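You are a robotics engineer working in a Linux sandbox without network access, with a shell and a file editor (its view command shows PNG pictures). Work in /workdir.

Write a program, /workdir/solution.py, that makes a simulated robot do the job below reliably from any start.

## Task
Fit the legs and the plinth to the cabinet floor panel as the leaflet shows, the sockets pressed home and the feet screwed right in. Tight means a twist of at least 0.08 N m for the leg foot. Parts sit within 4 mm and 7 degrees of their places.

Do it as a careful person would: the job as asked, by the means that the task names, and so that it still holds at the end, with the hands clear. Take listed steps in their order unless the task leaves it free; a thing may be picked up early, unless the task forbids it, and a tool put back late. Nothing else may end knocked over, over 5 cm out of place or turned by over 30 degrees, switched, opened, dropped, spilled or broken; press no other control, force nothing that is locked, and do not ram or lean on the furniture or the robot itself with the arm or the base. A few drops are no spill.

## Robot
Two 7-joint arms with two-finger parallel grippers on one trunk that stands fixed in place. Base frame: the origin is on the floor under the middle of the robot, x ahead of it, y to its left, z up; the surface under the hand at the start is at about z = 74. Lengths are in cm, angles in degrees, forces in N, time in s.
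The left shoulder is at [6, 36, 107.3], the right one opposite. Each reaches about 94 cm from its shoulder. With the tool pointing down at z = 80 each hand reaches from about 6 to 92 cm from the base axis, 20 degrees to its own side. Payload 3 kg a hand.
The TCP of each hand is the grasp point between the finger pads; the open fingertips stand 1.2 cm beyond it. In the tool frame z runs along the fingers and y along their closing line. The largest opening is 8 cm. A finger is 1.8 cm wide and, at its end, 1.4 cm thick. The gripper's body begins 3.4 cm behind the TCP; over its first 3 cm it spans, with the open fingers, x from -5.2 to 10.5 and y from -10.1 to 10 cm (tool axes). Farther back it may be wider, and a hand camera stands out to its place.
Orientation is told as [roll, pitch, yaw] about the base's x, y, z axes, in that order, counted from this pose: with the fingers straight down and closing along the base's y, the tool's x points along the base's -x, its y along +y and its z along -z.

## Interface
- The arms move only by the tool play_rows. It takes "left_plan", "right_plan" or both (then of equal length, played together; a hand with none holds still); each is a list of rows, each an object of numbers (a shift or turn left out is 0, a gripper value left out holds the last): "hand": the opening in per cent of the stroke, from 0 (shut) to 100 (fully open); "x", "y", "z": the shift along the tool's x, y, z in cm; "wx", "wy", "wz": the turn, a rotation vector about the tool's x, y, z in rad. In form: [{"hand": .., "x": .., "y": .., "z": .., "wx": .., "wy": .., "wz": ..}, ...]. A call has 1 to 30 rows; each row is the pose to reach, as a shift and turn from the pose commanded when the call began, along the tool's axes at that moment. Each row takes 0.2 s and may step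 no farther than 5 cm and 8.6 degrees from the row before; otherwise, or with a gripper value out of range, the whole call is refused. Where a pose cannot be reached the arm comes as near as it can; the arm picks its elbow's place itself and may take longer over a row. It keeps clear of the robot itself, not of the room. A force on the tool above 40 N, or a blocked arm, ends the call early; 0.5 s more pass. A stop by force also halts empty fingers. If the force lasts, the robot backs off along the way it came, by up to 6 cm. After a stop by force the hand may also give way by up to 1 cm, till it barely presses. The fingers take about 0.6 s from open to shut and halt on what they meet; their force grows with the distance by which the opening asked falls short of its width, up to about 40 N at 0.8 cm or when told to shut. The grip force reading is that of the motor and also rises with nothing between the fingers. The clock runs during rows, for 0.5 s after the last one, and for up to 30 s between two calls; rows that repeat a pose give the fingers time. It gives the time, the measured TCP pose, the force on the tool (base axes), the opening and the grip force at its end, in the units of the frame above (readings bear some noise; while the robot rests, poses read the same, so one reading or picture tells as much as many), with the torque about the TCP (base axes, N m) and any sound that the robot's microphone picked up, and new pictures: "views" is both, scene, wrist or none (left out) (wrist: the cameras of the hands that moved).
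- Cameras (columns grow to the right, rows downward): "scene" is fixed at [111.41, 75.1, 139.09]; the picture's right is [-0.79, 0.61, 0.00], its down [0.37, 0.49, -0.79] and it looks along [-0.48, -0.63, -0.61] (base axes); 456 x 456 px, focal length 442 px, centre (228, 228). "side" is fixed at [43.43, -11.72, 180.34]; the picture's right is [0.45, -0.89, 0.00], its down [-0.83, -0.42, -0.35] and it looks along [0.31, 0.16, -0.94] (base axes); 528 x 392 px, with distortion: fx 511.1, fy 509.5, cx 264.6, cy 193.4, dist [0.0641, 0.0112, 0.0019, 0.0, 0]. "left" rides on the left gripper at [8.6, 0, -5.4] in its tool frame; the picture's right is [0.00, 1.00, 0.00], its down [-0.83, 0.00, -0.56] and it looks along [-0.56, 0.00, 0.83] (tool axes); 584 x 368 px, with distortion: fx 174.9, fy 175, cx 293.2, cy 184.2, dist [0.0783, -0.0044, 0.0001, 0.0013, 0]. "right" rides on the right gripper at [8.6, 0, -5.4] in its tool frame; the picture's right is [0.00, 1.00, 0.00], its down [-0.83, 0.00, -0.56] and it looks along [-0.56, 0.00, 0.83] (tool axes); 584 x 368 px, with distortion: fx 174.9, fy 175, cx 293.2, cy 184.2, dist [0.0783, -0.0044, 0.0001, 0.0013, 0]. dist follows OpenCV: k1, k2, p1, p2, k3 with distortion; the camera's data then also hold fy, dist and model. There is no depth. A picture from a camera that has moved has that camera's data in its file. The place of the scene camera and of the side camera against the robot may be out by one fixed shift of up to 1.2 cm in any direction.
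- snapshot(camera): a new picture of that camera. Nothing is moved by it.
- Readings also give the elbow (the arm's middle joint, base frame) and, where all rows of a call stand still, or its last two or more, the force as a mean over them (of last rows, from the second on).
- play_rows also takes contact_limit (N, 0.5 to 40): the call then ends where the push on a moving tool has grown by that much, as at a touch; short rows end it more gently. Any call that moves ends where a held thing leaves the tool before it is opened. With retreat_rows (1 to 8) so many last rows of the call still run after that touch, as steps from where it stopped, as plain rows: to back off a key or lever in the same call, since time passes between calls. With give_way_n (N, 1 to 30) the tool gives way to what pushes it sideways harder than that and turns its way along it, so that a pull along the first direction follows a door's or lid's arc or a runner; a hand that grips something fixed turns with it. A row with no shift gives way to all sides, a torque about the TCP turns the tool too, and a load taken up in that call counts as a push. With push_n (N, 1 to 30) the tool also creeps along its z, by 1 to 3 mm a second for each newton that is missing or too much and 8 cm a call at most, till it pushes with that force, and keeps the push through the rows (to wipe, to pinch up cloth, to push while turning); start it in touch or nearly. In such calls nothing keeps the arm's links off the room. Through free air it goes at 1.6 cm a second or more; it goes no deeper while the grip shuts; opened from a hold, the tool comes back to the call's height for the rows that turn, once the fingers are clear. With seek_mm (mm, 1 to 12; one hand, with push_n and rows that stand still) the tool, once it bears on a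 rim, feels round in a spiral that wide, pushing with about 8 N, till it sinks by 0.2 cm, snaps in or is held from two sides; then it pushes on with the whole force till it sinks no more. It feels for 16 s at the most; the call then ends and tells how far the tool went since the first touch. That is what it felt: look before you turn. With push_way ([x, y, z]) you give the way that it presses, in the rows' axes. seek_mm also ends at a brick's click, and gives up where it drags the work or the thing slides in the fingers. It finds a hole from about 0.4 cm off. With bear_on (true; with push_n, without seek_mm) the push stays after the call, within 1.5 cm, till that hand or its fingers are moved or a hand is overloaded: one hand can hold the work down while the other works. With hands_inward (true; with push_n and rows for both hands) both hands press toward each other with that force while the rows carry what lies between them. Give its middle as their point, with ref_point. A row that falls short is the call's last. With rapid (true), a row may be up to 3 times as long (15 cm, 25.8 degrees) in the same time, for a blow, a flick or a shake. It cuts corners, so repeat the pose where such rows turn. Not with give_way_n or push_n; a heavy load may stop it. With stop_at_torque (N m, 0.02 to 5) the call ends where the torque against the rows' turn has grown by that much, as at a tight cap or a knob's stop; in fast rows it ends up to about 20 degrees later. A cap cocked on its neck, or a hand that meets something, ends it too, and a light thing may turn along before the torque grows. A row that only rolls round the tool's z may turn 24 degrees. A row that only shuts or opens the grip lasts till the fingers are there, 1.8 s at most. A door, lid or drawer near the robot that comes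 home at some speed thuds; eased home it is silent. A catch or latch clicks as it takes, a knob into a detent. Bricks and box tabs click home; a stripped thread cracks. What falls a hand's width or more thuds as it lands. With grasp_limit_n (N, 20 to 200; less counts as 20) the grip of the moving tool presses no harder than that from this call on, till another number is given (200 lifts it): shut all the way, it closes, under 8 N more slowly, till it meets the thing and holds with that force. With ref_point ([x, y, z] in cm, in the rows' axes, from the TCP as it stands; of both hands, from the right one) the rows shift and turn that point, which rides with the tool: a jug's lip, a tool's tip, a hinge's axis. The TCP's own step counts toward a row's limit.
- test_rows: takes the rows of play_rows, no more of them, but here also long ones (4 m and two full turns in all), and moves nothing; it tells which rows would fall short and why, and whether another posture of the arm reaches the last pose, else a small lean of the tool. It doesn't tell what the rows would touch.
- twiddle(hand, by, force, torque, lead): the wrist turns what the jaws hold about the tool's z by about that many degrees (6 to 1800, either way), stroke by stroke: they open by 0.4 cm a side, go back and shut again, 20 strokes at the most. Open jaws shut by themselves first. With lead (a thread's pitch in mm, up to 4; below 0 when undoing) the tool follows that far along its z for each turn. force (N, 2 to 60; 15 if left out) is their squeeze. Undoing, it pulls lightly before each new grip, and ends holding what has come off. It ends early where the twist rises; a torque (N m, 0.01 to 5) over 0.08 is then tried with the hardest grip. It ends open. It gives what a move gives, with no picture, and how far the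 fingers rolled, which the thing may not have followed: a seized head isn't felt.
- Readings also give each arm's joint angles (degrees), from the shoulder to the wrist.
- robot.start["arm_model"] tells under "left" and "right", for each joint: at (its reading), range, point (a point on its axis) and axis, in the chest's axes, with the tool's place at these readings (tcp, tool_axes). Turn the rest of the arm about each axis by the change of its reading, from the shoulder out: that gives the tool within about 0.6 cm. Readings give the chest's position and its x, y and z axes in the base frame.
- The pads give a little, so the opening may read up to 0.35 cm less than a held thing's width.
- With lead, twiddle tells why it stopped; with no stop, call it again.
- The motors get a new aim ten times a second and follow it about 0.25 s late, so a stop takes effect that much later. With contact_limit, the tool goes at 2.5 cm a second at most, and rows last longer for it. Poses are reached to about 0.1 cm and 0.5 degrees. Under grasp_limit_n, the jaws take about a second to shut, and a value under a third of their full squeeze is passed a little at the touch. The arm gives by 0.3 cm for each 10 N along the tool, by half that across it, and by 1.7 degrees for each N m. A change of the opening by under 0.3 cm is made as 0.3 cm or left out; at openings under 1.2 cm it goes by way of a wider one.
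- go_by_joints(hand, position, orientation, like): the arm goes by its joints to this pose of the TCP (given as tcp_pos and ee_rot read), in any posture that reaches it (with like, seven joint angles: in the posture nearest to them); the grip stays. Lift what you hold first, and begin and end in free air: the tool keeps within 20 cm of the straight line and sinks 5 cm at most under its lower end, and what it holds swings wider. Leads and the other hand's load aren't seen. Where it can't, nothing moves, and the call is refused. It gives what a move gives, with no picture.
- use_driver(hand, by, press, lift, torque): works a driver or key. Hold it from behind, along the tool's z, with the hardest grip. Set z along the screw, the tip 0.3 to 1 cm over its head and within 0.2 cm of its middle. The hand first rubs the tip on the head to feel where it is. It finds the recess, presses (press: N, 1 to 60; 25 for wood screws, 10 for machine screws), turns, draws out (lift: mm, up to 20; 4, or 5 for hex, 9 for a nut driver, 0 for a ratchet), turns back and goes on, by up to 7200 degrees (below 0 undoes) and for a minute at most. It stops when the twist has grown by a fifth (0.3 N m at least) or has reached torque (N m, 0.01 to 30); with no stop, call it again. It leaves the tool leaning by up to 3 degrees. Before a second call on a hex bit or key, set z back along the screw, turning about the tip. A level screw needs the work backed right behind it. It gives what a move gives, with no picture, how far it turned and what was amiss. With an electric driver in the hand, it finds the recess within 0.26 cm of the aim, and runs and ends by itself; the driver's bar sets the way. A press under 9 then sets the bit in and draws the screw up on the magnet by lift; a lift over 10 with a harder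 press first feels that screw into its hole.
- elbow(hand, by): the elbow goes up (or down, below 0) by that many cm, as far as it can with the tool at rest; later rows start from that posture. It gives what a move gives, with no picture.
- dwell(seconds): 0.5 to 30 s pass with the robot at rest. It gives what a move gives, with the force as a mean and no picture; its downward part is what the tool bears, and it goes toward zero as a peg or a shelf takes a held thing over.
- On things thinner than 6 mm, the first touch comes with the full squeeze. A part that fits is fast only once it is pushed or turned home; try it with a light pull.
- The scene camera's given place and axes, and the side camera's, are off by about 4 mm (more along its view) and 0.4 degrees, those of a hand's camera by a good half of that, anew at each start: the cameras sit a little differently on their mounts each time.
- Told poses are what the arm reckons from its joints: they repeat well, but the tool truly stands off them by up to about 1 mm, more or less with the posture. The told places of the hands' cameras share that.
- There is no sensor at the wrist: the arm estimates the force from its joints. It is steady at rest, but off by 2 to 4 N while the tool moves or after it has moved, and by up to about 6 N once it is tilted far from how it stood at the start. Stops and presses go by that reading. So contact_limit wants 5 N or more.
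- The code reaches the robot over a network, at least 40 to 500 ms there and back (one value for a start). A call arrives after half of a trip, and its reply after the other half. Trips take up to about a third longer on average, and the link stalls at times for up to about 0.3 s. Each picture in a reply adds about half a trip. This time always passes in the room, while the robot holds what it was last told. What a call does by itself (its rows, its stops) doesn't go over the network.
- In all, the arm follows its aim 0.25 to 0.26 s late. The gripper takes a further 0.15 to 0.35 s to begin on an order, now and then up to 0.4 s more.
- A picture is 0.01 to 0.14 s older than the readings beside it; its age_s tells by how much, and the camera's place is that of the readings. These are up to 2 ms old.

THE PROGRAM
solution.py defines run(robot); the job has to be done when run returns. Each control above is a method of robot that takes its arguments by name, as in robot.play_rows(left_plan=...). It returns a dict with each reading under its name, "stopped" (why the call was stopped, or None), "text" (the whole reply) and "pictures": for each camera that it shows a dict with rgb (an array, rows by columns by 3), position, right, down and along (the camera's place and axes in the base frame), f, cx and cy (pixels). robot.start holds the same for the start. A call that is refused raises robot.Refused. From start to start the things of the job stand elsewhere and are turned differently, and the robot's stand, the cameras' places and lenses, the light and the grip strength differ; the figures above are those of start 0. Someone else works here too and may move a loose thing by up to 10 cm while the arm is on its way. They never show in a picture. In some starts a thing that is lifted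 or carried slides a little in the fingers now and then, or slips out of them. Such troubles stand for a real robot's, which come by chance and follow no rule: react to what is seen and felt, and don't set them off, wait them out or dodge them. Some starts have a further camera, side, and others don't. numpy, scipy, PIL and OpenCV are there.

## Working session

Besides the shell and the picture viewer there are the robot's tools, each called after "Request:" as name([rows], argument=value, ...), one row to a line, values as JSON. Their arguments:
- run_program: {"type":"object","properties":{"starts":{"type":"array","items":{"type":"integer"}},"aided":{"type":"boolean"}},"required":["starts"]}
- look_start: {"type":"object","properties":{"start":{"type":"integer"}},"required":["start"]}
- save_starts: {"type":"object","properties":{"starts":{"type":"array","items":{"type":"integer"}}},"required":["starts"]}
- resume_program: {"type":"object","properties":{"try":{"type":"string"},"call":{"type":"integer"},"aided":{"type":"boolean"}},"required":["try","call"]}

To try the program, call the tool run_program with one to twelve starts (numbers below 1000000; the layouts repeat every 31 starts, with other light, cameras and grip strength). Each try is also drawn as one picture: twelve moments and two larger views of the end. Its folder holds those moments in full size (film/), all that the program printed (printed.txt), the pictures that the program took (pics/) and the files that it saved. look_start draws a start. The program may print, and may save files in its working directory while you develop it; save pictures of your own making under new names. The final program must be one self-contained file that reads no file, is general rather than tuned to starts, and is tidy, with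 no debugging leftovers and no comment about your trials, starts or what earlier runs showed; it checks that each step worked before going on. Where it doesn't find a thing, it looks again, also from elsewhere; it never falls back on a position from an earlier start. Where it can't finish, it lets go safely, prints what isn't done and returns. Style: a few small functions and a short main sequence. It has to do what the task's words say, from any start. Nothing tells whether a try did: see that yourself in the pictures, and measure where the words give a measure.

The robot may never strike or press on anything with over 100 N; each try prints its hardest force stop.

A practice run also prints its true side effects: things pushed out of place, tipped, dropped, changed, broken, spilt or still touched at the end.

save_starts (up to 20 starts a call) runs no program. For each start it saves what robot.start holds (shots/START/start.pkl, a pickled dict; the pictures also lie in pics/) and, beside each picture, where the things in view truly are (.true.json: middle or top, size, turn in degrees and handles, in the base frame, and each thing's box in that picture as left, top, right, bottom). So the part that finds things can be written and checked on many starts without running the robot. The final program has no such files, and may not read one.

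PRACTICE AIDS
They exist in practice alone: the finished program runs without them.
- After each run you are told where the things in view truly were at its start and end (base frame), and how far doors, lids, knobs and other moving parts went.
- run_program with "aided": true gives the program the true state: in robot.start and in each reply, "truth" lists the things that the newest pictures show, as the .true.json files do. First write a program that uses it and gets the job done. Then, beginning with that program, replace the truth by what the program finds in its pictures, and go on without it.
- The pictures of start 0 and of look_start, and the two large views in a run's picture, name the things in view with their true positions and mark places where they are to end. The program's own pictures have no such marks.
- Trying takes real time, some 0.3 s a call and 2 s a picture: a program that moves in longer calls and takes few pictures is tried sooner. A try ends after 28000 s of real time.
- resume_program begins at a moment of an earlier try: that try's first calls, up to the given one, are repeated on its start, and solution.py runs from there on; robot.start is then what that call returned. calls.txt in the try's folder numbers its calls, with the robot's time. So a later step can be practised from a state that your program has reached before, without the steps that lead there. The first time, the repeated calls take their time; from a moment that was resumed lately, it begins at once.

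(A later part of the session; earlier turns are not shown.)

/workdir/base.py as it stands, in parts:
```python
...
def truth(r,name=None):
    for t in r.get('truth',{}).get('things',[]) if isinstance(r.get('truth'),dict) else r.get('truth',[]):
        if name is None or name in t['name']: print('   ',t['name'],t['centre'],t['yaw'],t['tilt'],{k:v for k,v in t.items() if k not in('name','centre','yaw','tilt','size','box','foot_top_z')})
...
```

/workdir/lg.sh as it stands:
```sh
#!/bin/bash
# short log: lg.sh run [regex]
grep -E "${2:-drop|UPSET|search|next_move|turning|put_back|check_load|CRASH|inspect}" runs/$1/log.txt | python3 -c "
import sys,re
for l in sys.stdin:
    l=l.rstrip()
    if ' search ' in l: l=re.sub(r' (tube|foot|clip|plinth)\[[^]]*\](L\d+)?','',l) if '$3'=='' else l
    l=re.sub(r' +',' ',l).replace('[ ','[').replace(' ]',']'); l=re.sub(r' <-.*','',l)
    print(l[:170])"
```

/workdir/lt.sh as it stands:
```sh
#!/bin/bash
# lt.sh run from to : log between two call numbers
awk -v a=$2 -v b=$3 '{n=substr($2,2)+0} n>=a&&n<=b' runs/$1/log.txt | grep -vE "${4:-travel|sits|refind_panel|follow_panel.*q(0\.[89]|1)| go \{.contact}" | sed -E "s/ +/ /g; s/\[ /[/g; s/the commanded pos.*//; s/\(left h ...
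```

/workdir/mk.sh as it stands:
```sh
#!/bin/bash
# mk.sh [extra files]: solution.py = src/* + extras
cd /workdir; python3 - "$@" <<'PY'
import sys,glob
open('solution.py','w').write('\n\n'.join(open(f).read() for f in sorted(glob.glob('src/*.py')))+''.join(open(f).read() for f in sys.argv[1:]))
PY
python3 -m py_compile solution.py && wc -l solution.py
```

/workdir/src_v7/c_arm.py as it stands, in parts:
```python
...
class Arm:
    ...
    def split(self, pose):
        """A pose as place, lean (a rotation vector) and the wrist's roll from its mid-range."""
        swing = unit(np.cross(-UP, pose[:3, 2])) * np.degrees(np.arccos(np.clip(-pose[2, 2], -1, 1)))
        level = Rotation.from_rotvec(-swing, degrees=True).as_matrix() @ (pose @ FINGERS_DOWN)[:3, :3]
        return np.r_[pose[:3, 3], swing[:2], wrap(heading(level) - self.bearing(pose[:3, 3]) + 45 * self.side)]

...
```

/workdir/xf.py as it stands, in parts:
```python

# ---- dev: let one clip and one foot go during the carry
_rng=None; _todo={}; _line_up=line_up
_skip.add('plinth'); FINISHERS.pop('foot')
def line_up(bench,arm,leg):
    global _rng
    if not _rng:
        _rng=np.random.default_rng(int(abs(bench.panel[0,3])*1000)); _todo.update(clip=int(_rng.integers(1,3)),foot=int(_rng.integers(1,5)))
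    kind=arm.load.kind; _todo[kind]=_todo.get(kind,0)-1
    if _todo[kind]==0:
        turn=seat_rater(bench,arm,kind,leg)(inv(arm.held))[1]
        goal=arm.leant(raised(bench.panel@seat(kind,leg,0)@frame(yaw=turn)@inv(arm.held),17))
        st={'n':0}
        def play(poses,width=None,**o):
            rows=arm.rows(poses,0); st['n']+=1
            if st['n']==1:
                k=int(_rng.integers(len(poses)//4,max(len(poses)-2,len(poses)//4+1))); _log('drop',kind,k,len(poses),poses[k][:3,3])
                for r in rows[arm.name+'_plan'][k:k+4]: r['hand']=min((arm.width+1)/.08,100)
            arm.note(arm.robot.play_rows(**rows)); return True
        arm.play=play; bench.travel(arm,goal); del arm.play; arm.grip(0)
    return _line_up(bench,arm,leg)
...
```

Request:
run_program(starts=[403,404,406,409,410,413], aided=true)

```text
start 403: the program ran to its end; ended at 1304 s after 520 calls; force stops 0; side effects: none; picture: runs/035_start403/film.png
truly, at the start (base frame, cm): cabinet floor panel middle [69.9, 10.8, 74.9], turned -86.0 degrees; leg tube middle [86.5, -13.9, 80.2], turned -100.0 degrees; leg tube middle [85.4, -19.8, 80.2], turned -100.0 degrees; leg tube middle [84.3, -25.7, 80.2], turned -100.0 degrees; leg tube middle [83.2, -31.6, 80.2], turned -100.0 degrees; plinth clip middle [81.3, 44.1, 77.1], turned -80.0 degrees; plinth clip middle [82.9, 35.3, 77.1], turned -80.0 degrees; plinth middle [72.7, 49.7, 83.6], turned 10.0 degrees; leg socket middle [64.7, 41.1, 77.1], turned -80.0 degrees; leg foot middle [67.5, -14.5, 76.1], turned -100.0 degrees; leg socket middle [66.3, 32.2, 77.1], turned -80.0 degrees; leg foot middle [68.9, -35.0, 75.8], turned -85.0 degrees; leg socket middle [72.5, 42.5, 77.1], turned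 -80.0 degrees; leg foot middle [76.4, -16.1, 76.1], turned -100.0 degrees; leg socket middle [74.2, 33.7, 77.1], turned -80.0 degrees; leg foot middle [65.7, -24.3, 76.1], turned -123.0 degrees
truly, at the end (base frame, cm): cabinet floor panel middle [67.6, 9.5, 74.9], turned -96.0 degrees; leg tube middle [56.9, 1.8, 82.0], turned -99.0 degrees; leg tube middle [58.9, 19.3, 82.0], turned -99.0 degrees; leg tube middle [74.0, -0.1, 82.0], turned -96.0 degrees; leg tube middle [76.0, 17.3, 82.0], turned -98.0 degrees; plinth clip middle [76.8, 17.2, 79.1], turned -96.0 degrees; plinth clip middle [74.8, -0.2, 79.1], turned -97.0 degrees; plinth middle [79.3, 8.0, 83.0], turned -97.0 degrees; leg socket middle [76.0, 17.4, 76.6], turned -96.0 degrees; leg foot middle [76.0, 17.3, 87.4], turned -78.0 degrees; leg socket middle [56.9, 1.8, 76.6], turned -96.0 degrees; leg foot middle [56.9, 1.8, 87.4], turned -123.0 degrees; leg socket middle [74.0, -0.1, 76.5], turned 84.0 degrees; leg foot middle [74.0, -0.1, 87.4], turned -90.0 degrees; leg socket middle [58.9, 19.3, 76.6], turned -96.0 degrees; leg foot middle [58.9, 19.3, 87.4], turned -110.0 degrees
Trouble: the plinth has slid in the jaws.
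The legs and the plinth are fitted.

start 404: the program ran to its end; ended at 1195 s after 449 calls; force stops 0; side effects: none; picture: runs/035_start404/film.png
truly, at the start (base frame, cm): cabinet floor panel middle [74.0, 13.0, 74.9], turned -90.0 degrees; leg tube middle [84.7, -4.6, 80.2], turned -88.0 degrees; leg tube middle [84.9, -10.6, 80.2], turned -88.0 degrees; leg tube middle [85.0, -16.6, 80.2], turned -88.0 degrees; leg tube middle [85.2, -22.6, 80.2], turned -88.0 degrees; plinth clip middle [81.1, 42.3, 77.1], turned -96.0 degrees; plinth clip middle [80.1, 33.4, 77.1], turned -96.0 degrees; plinth middle [74.5, 50.1, 83.6], turned -6.0 degrees; leg socket middle [64.3, 44.1, 77.1], turned -96.0 degrees; leg foot middle [66.3, -9.1, 76.1], turned -88.0 degrees; leg socket middle [63.4, 35.1, 77.1], turned -96.0 degrees; leg foot middle [66.6, -19.1, 76.1], turned -88.0 degrees; leg socket middle [72.3, 43.2, 77.1], turned -96.0 degrees; leg foot middle [75.3, -8.9, 76.1], turned -88.0 degrees; leg socket middle [71.3, 34.3, 77.1], turned -96.0 degrees; leg foot middle [65.9, -29.0, 75.8], turned -109.0 degrees
truly, at the end (base frame, cm): cabinet floor panel middle [68.9, 13.5, 74.9], turned -90.0 degrees; leg tube middle [59.3, 4.7, 82.0], turned -32.0 degrees; leg tube middle [59.2, 22.3, 82.0], turned -92.0 degrees; leg tube middle [76.4, 22.4, 82.0], turned -91.0 degrees; leg tube middle [76.5, 4.7, 82.0], turned -92.0 degrees; plinth clip middle [77.2, 22.4, 79.1], turned -89.0 degrees; plinth clip middle [77.3, 4.8, 79.1], turned -88.0 degrees; plinth middle [80.8, 13.6, 83.0], turned -90.0 degrees; leg socket middle [76.4, 22.4, 76.5], turned -90.0 degrees; leg foot middle [76.4, 22.4, 87.4], turned -74.0 degrees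; leg socket middle [59.3, 4.7, 76.6], turned -90.0 degrees; leg foot middle [76.5, 4.7, 87.4], turned -78.0 degrees; leg socket middle [76.5, 4.8, 76.5], turned 90.0 degrees; leg foot middle [59.2, 22.3, 87.4], turned -89.0 degrees; leg socket middle [59.2, 22.3, 76.6], turned -90.0 degrees; leg foot middle [59.3, 4.7, 87.4], turned 171.0 degrees
The legs and the plinth are fitted.

start 406: the program ran to its end; ended at 1435 s after 475 calls; force stops 0; side effects: none; picture: runs/035_start406/film.png
truly, at the start (base frame, cm): cabinet floor panel middle [73.6, 11.0, 74.9], turned -90.0 degrees; leg tube middle [83.0, -11.5, 80.2], turned -90.0 degrees; leg tube middle [83.0, -17.5, 80.2], turned -90.0 degrees; leg tube middle [83.0, -23.5, 80.2], turned -90.0 degrees; leg tube middle [83.0, -29.5, 80.2], turned -90.0 degrees; plinth clip middle [82.1, 39.9, 77.1], turned -94.0 degrees; plinth clip middle [81.5, 30.9, 77.1], turned -94.0 degrees; plinth middle [75.3, 47.5, 83.6], turned -4.0 degrees; leg socket middle [65.3, 41.1, 77.1], turned -94.0 degrees; leg foot middle [64.5, -15.5, 76.1], turned -90.0 degrees; leg socket middle [64.6, 32.2, 77.1], turned -94.0 degrees; leg foot middle [64.5, -25.5, 76.1], turned -90.0 degrees; leg socket middle [73.3, 40.6, 77.1], turned -94.0 degrees; leg foot middle [73.5, -15.5, 76.1], turned -90.0 degrees; leg socket middle [72.6, 31.6, 77.1], turned -94.0 degrees; leg foot middle [75.4, -34.6, 75.8], turned 160.0 degrees
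truly, at the end (base frame, cm): cabinet floor panel middle [68.3, 11.3, 74.9], turned -88.0 degrees; leg tube middle [76.1, 2.8, 82.0], turned -89.0 degrees; leg tube middle [75.4, 20.3, 82.0], turned -88.0 degrees; leg tube middle [58.9, 2.1, 82.0], turned -88.0 degrees; leg tube middle [58.3, 19.7, 82.0], turned -89.0 degrees; plinth clip middle [76.2, 20.4, 79.1], turned -88.0 degrees; plinth clip middle [76.9, 2.8, 79.1], turned -87.0 degrees; plinth middle [80.0, 11.7, 83.0], turned -88.0 degrees; leg socket middle [75.5, 20.3, 76.6], turned -88.0 degrees; leg foot middle [75.4, 20.3, 87.4], turned -53.0 degrees; leg socket middle [58.3, 19.7, 76.6], turned -88.0 degrees; leg foot middle [58.3, 19.7, 87.4], turned -60.0 degrees; leg socket middle [76.1, 2.7, 76.5], turned 92.0 degrees; leg foot middle [76.1, 2.8, 87.4], turned -76.0 degrees; leg socket middle [58.9, 2.1, 76.6], turned -88.0 degrees; leg foot middle [59.0, 2.1, 87.4], turned 110.0 degrees
The legs and the plinth are fitted.

start 409: the program ran to its end; ended at 1264 s after 468 calls; force stops 0; side effects: none; picture: runs/035_start409/film.png
truly, at the start (base frame, cm): cabinet floor panel middle [74.1, 9.7, 74.9], turned -85.0 degrees; leg tube middle [84.7, -13.8, 80.2], turned -102.0 degrees; leg tube middle [88.4, -32.8, 79.8], turned -127.0 degrees; leg tube middle [82.2, -25.5, 80.2], turned -102.0 degrees; leg tube middle [80.9, -31.4, 80.2], turned -102.0 degrees; plinth clip middle [81.8, 41.0, 77.1], turned -91.0 degrees; plinth clip middle [81.7, 32.0, 77.1], turned -91.0 degrees; plinth middle [74.6, 48.2, 83.6], turned -1.0 degrees; leg socket middle [65.0, 41.3, 77.1], turned -91.0 degrees; leg foot middle [65.7, -13.8, 76.1], turned -102.0 degrees;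 leg socket middle [64.8, 32.3, 77.1], turned -91.0 degrees; leg foot middle [75.9, -35.0, 75.8], turned 70.0 degrees; leg socket middle [73.0, 41.2, 77.1], turned -91.0 degrees; leg foot middle [74.5, -15.7, 76.1], turned -102.0 degrees; leg socket middle [72.8, 32.2, 77.1], turned -91.0 degrees; leg foot middle [66.3, -33.9, 75.7], turned 137.0 degrees
truly, at the end (base frame, cm): cabinet floor panel middle [68.7, 10.6, 74.9], turned -85.0 degrees; leg tube middle [76.9, 2.5, 82.0], turned -87.0 degrees; leg tube middle [59.8, 1.0, 82.0], turned -87.0 degrees; leg tube middle [75.4, 20.0, 82.0], turned -85.0 degrees; leg tube middle [58.3, 18.6, 82.0], turned -26.0 degrees; plinth clip middle [76.2, 20.1, 79.1], turned -85.0 degrees; plinth clip middle [77.7, 2.5, 79.1], turned -85.0 degrees; plinth middle [80.4, 11.5, 83.0], turned -85.0 degrees; leg socket middle [75.4, 20.0, 76.5], turned -85.0 degrees; leg foot middle [75.4, 20.0, 87.4], turned -66.0 degrees; leg socket middle [59.8, 1.1, 76.6], turned -85.0 degrees; leg foot middle [59.8, 1.0, 87.4], turned 41.0 degrees; leg socket middle [76.9, 2.5, 76.5], turned 95.0 degrees; leg foot middle [76.9, 2.5, 87.4], turned -101.0 degrees; leg socket middle [58.3, 18.6, 76.6], turned -85.0 degrees; leg foot middle [58.3, 18.6, 87.4], turned 124.0 degrees
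The legs and the plinth are fitted.

start 410: the program ran to its end; ended at 1323 s after 462 calls; force stops 0; side effects: none; picture: runs/035_start410/film.png
truly, at the start (base frame, cm): cabinet floor panel middle [72.0, 8.6, 74.9], turned -91.0 degrees; leg tube middle [81.3, -10.2, 80.2], turned -81.0 degrees; leg tube middle [82.2, -16.1, 80.2], turned -81.0 degrees; leg tube middle [83.2, -22.0, 80.2], turned -81.0 degrees; leg tube middle [84.2, -28.0, 80.2], turned -81.0 degrees; plinth clip middle [82.4, 39.8, 77.1], turned -96.0 degrees; plinth clip middle [81.5, 30.8, 77.1], turned -96.0 degrees; plinth middle [75.8, 47.6, 83.6], turned -6.0 degrees; leg socket middle [65.6, 41.5, 77.1], turned -96.0 degrees; leg foot middle [63.6, -17.1, 76.1], turned -81.0 degrees; leg socket middle [64.7, 32.5, 77.1], turned -96.0 degrees; leg foot middle [65.3, -27.0, 76.1], turned -81.0 degrees; leg socket middle [73.6, 40.7, 77.1], turned -96.0 degrees; leg foot middle [72.5, -15.7, 76.1], turned -81.0 degrees; leg socket middle [72.7, 31.7, 77.1], turned -96.0 degrees; leg foot middle [72.9, -35.6, 75.8], turned -2.0 degrees
truly, at the end (base frame, cm): cabinet floor panel middle [66.7, 9.2, 74.9], turned -92.0 degrees; leg tube middle [56.6, 0.8, 82.0], turned -35.0 degrees; leg tube middle [57.3, 18.4, 82.0], turned -95.0 degrees; leg tube middle [73.8, 0.1, 82.0], turned 26.0 degrees; leg tube middle [74.5, 17.7, 82.0], turned -35.0 degrees; plinth clip middle [75.4, 17.7, 79.1], turned -92.0 degrees; plinth clip middle [74.7, 0.1, 79.1], turned -93.0 degrees; plinth middle [78.5, 8.8, 83.0], turned -93.0 degrees; leg socket middle [74.5, 17.7, 76.5], turned -92.0 degrees; leg foot middle [74.5, 17.7, 87.4], turned -54.0 degrees; leg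 socket middle [56.6, 0.8, 76.6], turned -92.0 degrees; leg foot middle [57.3, 18.4, 87.4], turned -53.0 degrees; leg socket middle [73.8, 0.1, 76.6], turned 88.0 degrees; leg foot middle [73.8, 0.2, 87.4], turned -69.0 degrees; leg socket middle [57.3, 18.4, 76.5], turned -92.0 degrees; leg foot middle [56.6, 0.8, 87.4], turned 66.0 degrees
The legs and the plinth are fitted.

start 413: the program ran to its end; ended at 1200 s after 453 calls; force stops 0; side effects: none; picture: runs/035_start413/film.png
truly, at the start (base frame, cm): cabinet floor panel middle [72.6, 9.5, 74.9], turned -92.0 degrees; leg tube middle [81.4, -10.3, 80.2], turned -86.0 degrees; leg tube middle [81.9, -16.3, 80.2], turned -86.0 degrees; leg tube middle [82.3, -22.2, 80.2], turned -86.0 degrees; leg tube middle [82.7, -28.2, 80.2], turned -86.0 degrees; plinth clip middle [80.7, 39.7, 77.1], turned -89.0 degrees; plinth clip middle [80.8, 30.7, 77.1], turned -89.0 degrees; plinth middle [73.2, 46.8, 83.6], turned 1.0 degrees; leg socket middle [63.8, 39.6, 77.1], turned -89.0 degrees; leg foot middle [63.3, -15.6, 76.1], turned -86.0 degrees; leg socket middle [63.9, 30.6, 77.1], turned -89.0 degrees; leg foot middle [64.1, -34.6, 75.8], turned -9.0 degrees; leg socket middle [71.8, 39.7, 77.1], turned -89.0 degrees; leg foot middle [72.2, -14.9, 76.1], turned -86.0 degrees; leg socket middle [71.9, 30.7, 77.1], turned -89.0 degrees; leg foot middle [73.4, -34.7, 75.8], turned -12.0 degrees
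truly, at the end (base frame, cm): cabinet floor panel middle [67.5, 10.1, 74.9], turned -91.0 degrees; leg tube middle [57.6, 1.5, 82.0], turned -34.0 degrees; leg tube middle [75.2, 18.7, 82.0], turned -94.0 degrees; leg tube middle [58.0, 19.1, 82.0], turned -34.0 degrees; leg tube middle [74.8, 1.2, 82.0], turned -93.0 degrees; plinth clip middle [76.0, 18.7, 79.1], turned -91.0 degrees; plinth clip middle [75.6, 1.2, 79.1], turned -91.0 degrees; plinth middle [79.2, 9.9, 83.0], turned -91.0 degrees; leg socket middle [75.2, 18.7, 76.5], turned -91.0 degrees; leg foot middle [75.2, 18.7, 87.4], turned -57.0 degrees; leg socket middle [57.6, 1.5, 76.6], turned -91.0 degrees; leg foot middle [58.0, 19.1, 87.4], turned 107.0 degrees; leg socket middle [74.8, 1.2, 76.6], turned 89.0 degrees; leg foot middle [74.8, 1.2, 87.4], turned -73.0 degrees; leg socket middle [58.0, 19.1, 76.6], turned -91.0 degrees; leg foot middle [57.6, 1.5, 87.4], turned -59.0 degrees
The legs and the plinth are fitted.
```

```bash
cd /workdir; for r in 403 404 406 409 410 413; do echo $r $(grep -E "pull_needed" runs/035_start$r/log.txt | awk '{print $2,$4}' | tr '\n' ' '); python3 - $r <<'E'
import sys,ast
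last=None;out=[]
for l in open(f'runs/035_start{sys.argv[1]}/truth.txt'):
    n,t,rest=l.split(' ',2)
    for k,c,y,ti in ast.literal_eval(rest):
        if k=='panel' and (last is None or abs(c[0]-last[0])+abs(c[1]-last[1])>.25): out.append(f'#{n}:{c[0]},{c[1]},{y:.0f}'); last=c
print('   ',*out)
E
done; ./lg.sh 035_start403 "UPSET|check_plinth|put_back|search|plinth_offset|next_move plinth"
```

```text
403
    #1:69.9,10.8,-86 #65:69.7,10.9,-86 #101:69.4,11.0,-86 #128:69.1,11.0,-86 #412:67.6,9.5,-96
404 #45 4.5 #67 4.5
    #1:74.0,13.0,-90 #75:69.6,13.2,-89 #97:69.4,13.3,-90 #135:69.2,13.4,-89 #137:69.0,13.5,-90
406 #45 4.5 #67 4.5
    #1:73.6,11.0,-90 #64:73.4,11.1,-90 #75:69.1,11.3,-89 #114:68.9,11.4,-89 #134:68.6,11.5,-89 #220:68.3,11.3,-88
409 #45 5.25 #68 5.0
    #1:74.1,9.7,-85 #65:73.9,9.8,-85 #76:69.1,10.0,-84 #97:68.9,10.1,-84 #116:68.7,10.2,-84 #138:68.5,10.3,-84 #331:68.6,10.5,-84 #425:68.6,10.8,-84 #436:68.7,10.6,-85
410 #45 4.5 #68 4.5
    #1:72.0,8.6,-91 #66:71.8,8.7,-91 #78:67.5,8.8,-90 #103:67.3,8.9,-90 #123:67.0,8.9,-90 #143:66.9,9.1,-90 #402:66.7,9.2,-92
413 #45 4.5 #68 4.5
    #1:72.6,9.5,-92 #66:72.4,9.6,-92 #76:68.2,9.8,-91 #98:68.0,9.9,-91 #118:67.7,9.9,-91 #229:67.6,10.1,-91
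80s #45 search v17 missing 0 socket[66.3 32.1 77.2] socket[74.2 33.6 77.2] socket[72.6 42.4 77.2] socket[64.7 41. 77.2]
1128s #428 next_move plinth [72.76 50.04 76.4] -> leg 0 left tilt 5 cost 0.4
1152s #441 UPSET the plinth has slid in the jaws check_plinth
1167s #447 put_back plinth[73.8 43.9 83.6]y10t0
1255s #492 search v114 missing 0
1255s #492 next_move plinth [73.78 44.23 76.35] -> leg 0 left tilt 5 cost 2.4
1279s #504 check_plinth v117 w1.61 err[-0.02 -0.01 -0.12] yaw-0.2 lean2.1/2
1281s #506 check_plinth v118 w1.61 err[0.03 -0.03 -0.16] yaw-0.3 lean0.1/0
1298s #518 plinth_offset v121 -0.15 true -0.27 by legs(6) -0.16 clips [0.0, -1.0]
```

```bash
cd /workdir; ./lt.sh 035_start403 385 441 "travel|sits" 175
```

```text
#388 follow_panel v86 q0.88 err[0.04 -0.21 -0. ] yaw-0.4 lean0.0/0
#388 sight v86 moved 0.10 err[0.07 -0.13 -0.09] yaw-0.0 lean0.0/0
#391 go {'by': 900, 'force': 15, 'lead': 4, 'torque': 0.2} [76.04, 20.24, 89.16] F [-0.7, -1.6, 1.0] w 6.73 {'fingers rolled': 900.0, 'strokes': 7}
#392 go {'by': 900, 'force': 15, 'lead': 4, 'torque': 0.2} [76.04, 20.3, 88.57] F [-0.7, -1.1, 0.4] w 6.68 the twist at the wrist rose to the torque {'fingers rolled': 534.0, 
#393 grip {} [76.04, 20.3, 88.57] F [-0.6, -1.2, 0.4] w 7.98 
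#395 follow_panel v87 q0.89 err[0.04 -0.21 -0. ] yaw-0.5 lean0.0/0
#395 inspect True foot 0 tube[76.1 20.3 82. ]y-89t0 clip[76.9 20.4 79.1]y-84t0 socket[76.1 20.3 76.6]y-86t0 foot[76.1 20.3 87.4]y-69t0
#397 follow_panel v88 q0.87 err[0.06 -0.22 -0. ] yaw-0.5 lean0.0/0
#397 sight v88 moved 0.12 err[0. -0.21 -0.11] yaw0.0 lean0.0/0
#400 go {'by': 900, 'force': 15, 'lead': 4, 'torque': 0.2} [77.09, 2.69, 89.16] F [-0.5, -1.2, 1.2] w 6.76 {'fingers rolled': 900.0, 'strokes': 7}
#401 go {'by': 900, 'force': 15, 'lead': 4, 'torque': 0.2} [77.14, 2.62, 88.62] F [-1.1, -1.1, -0.2] w 6.66 the twist at the wrist rose to the torque {'fingers rolled': 539.0,
#402 grip {} [77.14, 2.61, 88.62] F [-1.2, -1.1, -0.2] w 8.01 
#404 follow_panel v89 q0.93 err[0.06 -0.17 -0. ] yaw0.3 lean0.0/0
#404 inspect True foot 1 tube[77.1 2.7 82. ]y-89t0 clip[78. 2.7 79.1]y-86t0 socket[77.1 2.7 76.6]y93t0 foot[77.1 2.7 87.4]y-83t0
#408 follow_panel v90 q0.91 err[0.07 0.04 -0. ] yaw0.5 lean0.0/0
#408 sight v90 moved 0.10 err[0.02 0.01 -0.08] yaw-0.0 lean0.0/0
#411 go {'by': 900, 'force': 15, 'lead': 4, 'torque': 0.2} [58.88, 19.16, 89.1] F [2.5, -0.8, 0.8] w 6.63 {'fingers rolled': 900.0, 'strokes': 7}
#412 go {'by': 900, 'force': 15, 'lead': 4, 'torque': 0.2} [58.9, 19.19, 88.55] F [1.6, -0.5, 0.5] w 6.71 the twist at the wrist rose to the torque {'fingers rolled': 546.0, '
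#413 grip {} [58.9, 19.19, 88.55] F [1.6, -0.5, 0.5] w 8.01 
#415 follow_panel v91 q0.31 err[1.57 1.64 -0. ] yaw9.5 lean0.0/0
#419 follow_panel v93 q0.90 err[0.07 -0.07 0. ] yaw-0.3 lean0.0/0
#419 refind_panel err[0.07 -0.07 0. ] yaw-0.3 lean0.0/0
#419 inspect True foot 2 
#421 follow_panel v94 q0.93 err[-0.01 -0. 0. ] yaw-0.4 lean0.0/0
#421 sight v94 moved 0.09 err[-0.05 -0. -0.09] yaw0.0 lean0.0/0
#424 go {'by': 900, 'force': 15, 'lead': 4, 'torque': 0.2} [56.82, 1.75, 89.02] F [1.0, -0.3, 1.1] w 6.86 {'fingers rolled': 900.0, 'strokes': 6}
#425 go {'by': 900, 'force': 15, 'lead': 4, 'torque': 0.2} [56.77, 1.74, 88.49] F [0.2, 0.0, 0.5] w 6.84 the twist at the wrist rose to the torque {'fingers rolled': 545.0, 's
#426 grip {} [56.77, 1.74, 88.49] F [0.2, 0.0, 0.6] w 8.01 
#428 follow_panel v95 q0.91 err[-0.01 -0.02 0. ] yaw-0.4 lean0.0/0
#428 inspect True foot 3 tube[56.9 1.8 82. ]y-99t0 socket[56.9 1.8 76.6]y-96t0 foot[56.9 1.8 87.4]y-123t0
#428 next_move plinth [72.76 50.04 76.4 ] -> leg 0 left tilt 5 cost 0.4
#432 sight v96 moved 0.07 err[0.08 -0.06 0.05] yaw0.3 lean0.0/0
#434 sight v97 moved 0.04 err[0.1 -0.02 0.05] yaw0.2 lean0.0/0
#437 grip {} [72.74, 50.13, 88.34] F [-0.8, -2.0, 4.2] w 1.61 
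#441 UPSET the plinth has slid in the jaws check_plinth
```

```bash
cd /workdir; sed -e "s/# ---- dev: let one clip and one foot go during the carry/# ---- dev: let one socket, one tube and one clip go during the carry/" -e "s/_skip.add('plinth'); FINISHERS.pop('foot')/_skip.add('foot')/" -e "s/_todo.update(clip=int(_rng.integers(1,3)),foot=int(_rng.integers(1,5)))/_todo.update(socket=int(_rng.integers(1,5)),tube=int(_rng.integers(1,5)),clip=int(_rng.integers(1,3)))/" xf.py > xg.py; diff xf.py xg.py | head -20; grep -hE "slipped" -B6 runs/0[23]*/log.txt | grep -vE "travel|sits|follow" | head -0; ./mk.sh devlog.py xg.py
```

```text
3c3
< # ---- dev: let one clip and one foot go during the carry
---
> # ---- dev: let one socket, one tube and one clip go during the carry
5c5
< _skip.add('plinth'); FINISHERS.pop('foot')
---
> _skip.add('foot')
9c9
<         _rng=np.random.default_rng(int(abs(bench.panel[0,3])*1000)); _todo.update(clip=int(_rng.integers(1,3)),foot=int(_rng.integers(1,5)))
---
>         _rng=np.random.default_rng(int(abs(bench.panel[0,3])*1000)); _todo.update(socket=int(_rng.integers(1,5)),tube=int(_rng.integers(1,5)),clip=int(_rng.integers(1,3)))
1683 solution.py
```

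Request:
run_program(starts=[405,407,408,411,412,414], aided=true)

```text
start 405: the program ran to its end; ended at 4435 s after 1973 calls; force stops 0; side effects: none; picture: runs/036_start405/film.png
truly, at the start (base frame, cm): cabinet floor panel middle [72.1, 10.7, 74.9], turned -90.0 degrees; leg tube middle [86.2, -12.9, 80.2], turned -95.0 degrees; leg tube middle [85.7, -18.9, 80.2], turned -95.0 degrees; leg tube middle [85.2, -24.9, 80.2], turned -95.0 degrees; leg tube middle [84.7, -30.9, 80.2], turned -95.0 degrees; plinth clip middle [78.7, 41.0, 77.1], turned -94.0 degrees; plinth clip middle [78.1, 32.0, 77.1], turned -94.0 degrees; plinth middle [71.9, 48.6, 83.6], turned -4.0 degrees; leg socket middle [61.9, 42.2, 77.1], turned -94.0 degrees; leg foot middle [67.4, -15.5, 76.1], turned -95.0 degrees; leg socket middle [61.2, 33.2, 77.1], turned -94.0 degrees; leg foot middle [66.6, -25.4, 76.1], turned -95.0 degrees; leg socket middle [69.9, 41.6, 77.1], turned -94.0 degrees; leg foot middle [76.4, -16.2, 76.1], turned -95.0 degrees; leg socket middle [69.2, 32.6, 77.1], turned -94.0 degrees; leg foot middle [69.5, -35.7, 75.8], turned -169.0 degrees
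truly, at the end (base frame, cm): cabinet floor panel middle [67.8, 11.2, 74.9], turned -89.0 degrees; leg tube middle [77.9, 14.7, 77.4], turned -13.0 degrees; leg tube middle [66.8, 11.6, 81.6], turned -127.0 degrees; leg tube middle [67.1, 59.2, 79.8], turned 149.0 degrees; leg tube middle [75.5, 2.6, 82.0], turned -148.0 degrees; plinth clip middle [75.2, 25.9, 75.7], turned -73.0 degrees; plinth clip middle [80.1, -4.1, 74.7], turned 119.0 degrees; plinth middle [71.9, 48.6, 83.6], turned -4.0 degrees; leg socket middle [58.4, 2.2, 76.5], turned 91.0 degrees; leg foot middle [67.4, -15.5, 76.1], turned -95.0 degrees; leg socket middle [57.9, 19.8, 76.5], turned 91.0 degrees; leg foot middle [66.6, -25.4, 76.1], turned -95.0 degrees; leg socket middle [75.1, 20.2, 76.5], turned 91.0 degrees; leg foot middle [76.4, -16.2, 76.1], turned -95.0 degrees; leg socket middle [75.5, 2.6, 76.5], turned -89.0 degrees; leg foot middle [69.5, -35.7, 75.8], turned -169.0 degrees
Not done: 3 x tube, 1 x clip, 4 x foot, 1 x plinth.

start 407: the program ran to its end; ended at 976 s after 495 calls; force stops 0; side effects: none; picture: runs/036_start407/film.png
truly, at the start (base frame, cm): cabinet floor panel middle [71.7, 7.1, 74.9], turned -89.0 degrees; leg tube middle [83.0, -11.5, 80.2], turned -90.0 degrees; leg tube middle [83.0, -17.5, 80.2], turned -90.0 degrees; leg tube middle [83.0, -23.5, 80.2], turned -90.0 degrees; leg tube middle [83.0, -29.5, 80.2], turned -90.0 degrees; plinth clip middle [79.6, 39.4, 77.1], turned -83.0 degrees; plinth clip middle [80.7, 30.4, 77.1], turned -83.0 degrees; plinth middle [71.5, 45.6, 83.6], turned 7.0 degrees; leg socket middle [62.9, 37.4, 77.1], turned -83.0 degrees; leg foot middle [56.3, -11.8, 75.8], turned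 -126.0 degrees; leg socket middle [63.9, 28.5, 77.1], turned -83.0 degrees; leg foot middle [64.5, -25.5, 76.1], turned -90.0 degrees; leg socket middle [70.8, 38.3, 77.1], turned -83.0 degrees; leg foot middle [73.5, -15.5, 76.1], turned -90.0 degrees; leg socket middle [71.9, 29.4, 77.1], turned -83.0 degrees; leg foot middle [72.9, -34.5, 75.8], turned -170.0 degrees
truly, at the end (base frame, cm): cabinet floor panel middle [66.1, 8.3, 74.9], turned -87.0 degrees; leg tube middle [56.8, -0.9, 82.0], turned -89.0 degrees; leg tube middle [56.0, 16.7, 82.0], turned -87.0 degrees; leg tube middle [73.2, 17.4, 82.0], turned -88.0 degrees; leg tube middle [74.0, -0.1, 82.0], turned -86.0 degrees; plinth clip middle [74.1, 17.4, 79.1], turned -87.0 degrees; plinth clip middle [74.9, -0.1, 79.1], turned -87.0 degrees; plinth middle [71.5, 45.6, 83.6], turned 7.0 degrees; leg socket middle [74.0, -0.1, 76.6], turned 93.0 degrees; leg foot middle [56.3, -11.8, 75.8], turned -126.0 degrees; leg socket middle [56.8, -0.9, 76.5], turned -87.0 degrees; leg foot middle [64.5, -25.5, 76.1], turned -90.0 degrees; leg socket middle [73.2, 17.4, 76.6], turned -87.0 degrees; leg foot middle [73.5, -15.5, 76.1], turned -90.0 degrees; leg socket middle [56.0, 16.7, 76.5], turned -87.0 degrees; leg foot middle [72.9, -34.5, 75.8], turned -170.0 degrees
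Not done: 4 x foot, 1 x plinth.

start 408: the program ran to its end; ended at 1227 s after 549 calls; force stops 0; side effects: none; picture: runs/036_start408/film.png
truly, at the start (base frame, cm): cabinet floor panel middle [72.5, 13.9, 74.9], turned -93.0 degrees; leg tube middle [84.6, -6.0, 80.2], turned -91.0 degrees; leg tube middle [84.4, -12.0, 80.2], turned -91.0 degrees; leg tube middle [84.3, -18.0, 80.2], turned -91.0 degrees; leg tube middle [84.1, -24.0, 80.2], turned -91.0 degrees; plinth clip middle [81.0, 44.7, 77.1], turned -96.0 degrees; plinth clip middle [80.0, 35.7, 77.1], turned -96.0 degrees; plinth middle [74.5, 52.5, 83.6], turned -6.0 degrees; leg socket middle [64.3, 46.6, 77.1], turned -96.0 degrees; leg foot middle [66.0, -9.6, 76.1], turned -91.0 degrees; leg socket middle [63.2, 37.6, 77.1], turned -96.0 degrees; leg foot middle [65.7, -19.6, 76.1], turned -91.0 degrees; leg socket middle [72.2, 45.7, 77.1], turned -96.0 degrees; leg foot middle [75.0, -9.8, 76.1], turned -91.0 degrees; leg socket middle [71.2, 36.7, 77.1], turned -96.0 degrees; leg foot middle [70.3, -29.5, 75.7], turned 2.0 degrees
truly, at the end (base frame, cm): cabinet floor panel middle [68.8, 14.5, 74.9], turned -93.0 degrees; leg tube middle [58.7, 6.1, 82.0], turned -93.0 degrees; leg tube middle [75.9, 5.4, 82.0], turned -153.0 degrees; leg tube middle [59.5, 23.8, 82.0], turned -93.0 degrees; leg tube middle [76.7, 22.9, 82.0], turned -93.0 degrees; plinth clip middle [77.5, 23.0, 79.1], turned -91.0 degrees; plinth clip middle [76.7, 5.4, 79.1], turned -91.0 degrees; plinth middle [74.5, 52.5, 83.6], turned -6.0 degrees; leg socket middle [58.7, 6.1, 76.5], turned -93.0 degrees; leg foot middle [66.0, -9.6, 76.1], turned -91.0 degrees; leg socket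 middle [59.5, 23.8, 76.6], turned -93.0 degrees; leg foot middle [65.7, -19.6, 76.1], turned -91.0 degrees; leg socket middle [76.7, 22.9, 76.6], turned -93.0 degrees; leg foot middle [75.0, -9.8, 76.1], turned -91.0 degrees; leg socket middle [75.9, 5.4, 76.5], turned -93.0 degrees; leg foot middle [70.3, -29.5, 75.7], turned 2.0 degrees
Not done: 4 x foot, 1 x plinth.

start 411: the program ran to its end; ended at 1731 s after 760 calls; force stops 0; side effects: ul tube2 on the floor; picture: runs/036_start411/film.png
truly, at the start (base frame, cm): cabinet floor panel middle [69.2, 7.0, 74.9], turned -92.0 degrees; leg tube middle [85.0, -11.7, 80.2], turned -90.0 degrees; leg tube middle [85.1, -17.7, 80.2], turned -90.0 degrees; leg tube middle [85.1, -23.7, 80.2], turned -90.0 degrees; leg tube middle [85.2, -29.7, 80.2], turned -90.0 degrees; plinth clip middle [79.1, 39.5, 77.1], turned -106.0 degrees; plinth clip middle [76.5, 30.9, 77.1], turned -106.0 degrees; plinth middle [74.0, 48.4, 83.6], turned -16.0 degrees; leg socket middle [62.9, 44.3, 77.1], turned -106.0 degrees; leg foot middle [66.6, -15.8, 76.1], turned -90.0 degrees; leg socket middle [60.4, 35.6, 77.1], turned -106.0 degrees; leg foot middle [73.2, -35.2, 75.8], turned -140.0 degrees; leg socket middle [70.6, 42.0, 77.1], turned -106.0 degrees; leg foot middle [75.6, -15.8, 76.1], turned -90.0 degrees; leg socket middle [68.0, 33.4, 77.1], turned -106.0 degrees; leg foot middle [75.6, -25.8, 76.1], turned -90.0 degrees
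truly, at the end (base frame, cm): cabinet floor panel middle [66.2, 7.5, 74.9], turned -92.0 degrees; leg tube middle [56.8, 16.6, 82.0], turned -92.0 degrees; leg tube middle [73.4, -1.4, 82.0], turned -91.0 degrees; leg tube middle [71.2, 22.5, 4.6], turned 108.0 degrees; leg tube middle [74.0, 16.1, 82.0], turned -152.0 degrees; plinth clip middle [79.1, 39.6, 77.1], turned -106.0 degrees; plinth clip middle [76.6, 31.0, 77.1], turned -106.0 degrees; plinth middle [74.1, 48.5, 83.6], turned -16.0 degrees; leg socket middle [73.4, -1.5, 76.6], turned -92.0 degrees; leg foot middle [66.6, -15.8, 76.1], turned -90.0 degrees; leg socket middle [56.2, -1.0, 76.6], turned -92.0 degrees; leg foot middle [73.2, -35.2, 75.8], turned -140.0 degrees; leg socket middle [74.0, 16.0, 76.5], turned 88.0 degrees; leg foot middle [75.6, -15.8, 76.1], turned -90.0 degrees; leg socket middle [56.8, 16.6, 76.6], turned -92.0 degrees; leg foot middle [75.6, -25.8, 76.1], turned -90.0 degrees
Not done: 1 x tube, 2 x clip, 4 x foot, 1 x plinth.

start 412: the program ran to its end; ended at 1739 s after 782 calls; force stops 0; side effects: none; picture: runs/036_start412/film.png
truly, at the start (base frame, cm): cabinet floor panel middle [73.8, 7.3, 74.9], turned -94.0 degrees; leg tube middle [84.5, -12.9, 80.2], turned -95.0 degrees; leg tube middle [84.0, -18.9, 80.2], turned -95.0 degrees; leg tube middle [83.5, -24.9, 80.2], turned -95.0 degrees; leg tube middle [83.0, -30.8, 80.2], turned -95.0 degrees; plinth clip middle [77.3, 37.1, 77.1], turned -95.0 degrees; plinth clip middle [76.5, 28.1, 77.1], turned -95.0 degrees; plinth middle [70.5, 44.8, 83.6], turned -5.0 degrees; leg socket middle [60.5, 38.5, 77.1], turned -95.0 degrees; leg foot middle [65.7, -15.3, 76.1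], turned -95.0 degrees; leg socket middle [59.7, 29.5, 77.1], turned -95.0 degrees; leg foot middle [64.9, -25.3, 76.1], turned -95.0 degrees; leg socket middle [68.4, 37.8, 77.1], turned -95.0 degrees; leg foot middle [74.7, -16.1, 76.1], turned -95.0 degrees; leg socket middle [67.7, 28.9, 77.1], turned -95.0 degrees; leg foot middle [63.5, -33.5, 75.8], turned 78.0 degrees
truly, at the end (base frame, cm): cabinet floor panel middle [67.3, 7.4, 74.9], turned -92.0 degrees; leg tube middle [57.3, -1.0, 82.0], turned -91.0 degrees; leg tube middle [58.0, 16.6, 82.0], turned -94.0 degrees; leg tube middle [74.5, -1.7, 82.0], turned -150.0 degrees; leg tube middle [75.2, 15.9, 82.0], turned -31.0 degrees; plinth clip middle [76.1, 15.8, 79.1], turned -93.0 degrees; plinth clip middle [75.3, -1.6, 79.1], turned -92.0 degrees; plinth middle [70.5, 44.8, 83.6], turned -5.0 degrees; leg socket middle [58.0, 16.6, 76.5], turned -92.0 degrees; leg foot middle [65.7, -15.3, 76.1], turned -95.0 degrees; leg socket middle [57.3, -1.0, 76.6], turned -92.0 degrees; leg foot middle [64.9, -25.3, 76.1], turned -95.0 degrees; leg socket middle [75.2, 15.9, 76.5], turned 88.0 degrees; leg foot middle [74.7, -16.1, 76.1], turned -95.0 degrees; leg socket middle [74.5, -1.7, 76.6], turned 88.0 degrees; leg foot middle [63.5, -33.5, 75.8], turned 78.0 degrees
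Not done: 4 x foot, 1 x plinth.

start 414: the program ran to its end; ended at 885 s after 482 calls; force stops 0; side effects: none; picture: runs/036_start414/film.png
truly, at the start (base frame, cm): cabinet floor panel middle [73.4, 7.1, 74.9], turned -89.0 degrees; leg tube middle [84.7, -12.8, 80.2], turned -90.0 degrees; leg tube middle [84.7, -18.8, 80.2], turned -90.0 degrees; leg tube middle [84.6, -24.8, 80.2], turned -90.0 degrees; leg tube middle [84.6, -30.8, 80.2], turned -90.0 degrees; plinth clip middle [81.3, 38.8, 77.1], turned -90.0 degrees; plinth clip middle [81.2, 29.8, 77.1], turned -90.0 degrees; plinth middle [73.9, 46.0, 83.6], turned 0.0 degrees; leg socket middle [64.4, 38.9, 77.1], turned -90.0 degrees; leg foot middle [66.2, -16.6, 76.1], turned -90.0 degrees; leg socket middle [64.4, 29.9, 77.1], turned -90.0 degrees; leg foot middle [74.3, -34.6, 75.8], turned 35.0 degrees; leg socket middle [72.4, 38.9, 77.1], turned -90.0 degrees; leg foot middle [75.2, -16.7, 76.1], turned -90.0 degrees; leg socket middle [72.4, 29.9, 77.1], turned -90.0 degrees; leg foot middle [75.1, -26.7, 76.1], turned -90.0 degrees
truly, at the end (base frame, cm): cabinet floor panel middle [67.5, 7.4, 74.9], turned -88.0 degrees; leg tube middle [58.1, -1.7, 82.0], turned -89.0 degrees; leg tube middle [57.5, 15.9, 82.0], turned -88.0 degrees; leg tube middle [75.3, -1.1, 82.0], turned -87.0 degrees; leg tube middle [74.7, 16.5, 82.0], turned -88.0 degrees; plinth clip middle [75.6, 16.5, 79.1], turned -88.0 degrees; plinth clip middle [76.2, -1.1, 79.1], turned -88.0 degrees; plinth middle [73.9, 46.0, 83.6], turned 0.0 degrees; leg socket middle [74.7, 16.5, 76.5], turned -88.0 degrees; leg foot middle [66.2, -16.6, 76.1], turned -90.0 degrees; leg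 socket middle [58.1, -1.7, 76.5], turned -88.0 degrees; leg foot middle [74.3, -34.7, 75.8], turned 35.0 degrees; leg socket middle [75.3, -1.1, 76.6], turned -88.0 degrees; leg foot middle [75.2, -16.7, 76.1], turned -90.0 degrees; leg socket middle [57.5, 15.9, 76.5], turned -88.0 degrees; leg foot middle [75.1, -26.7, 76.1], turned -90.0 degrees
Not done: 4 x foot, 1 x plinth.
```

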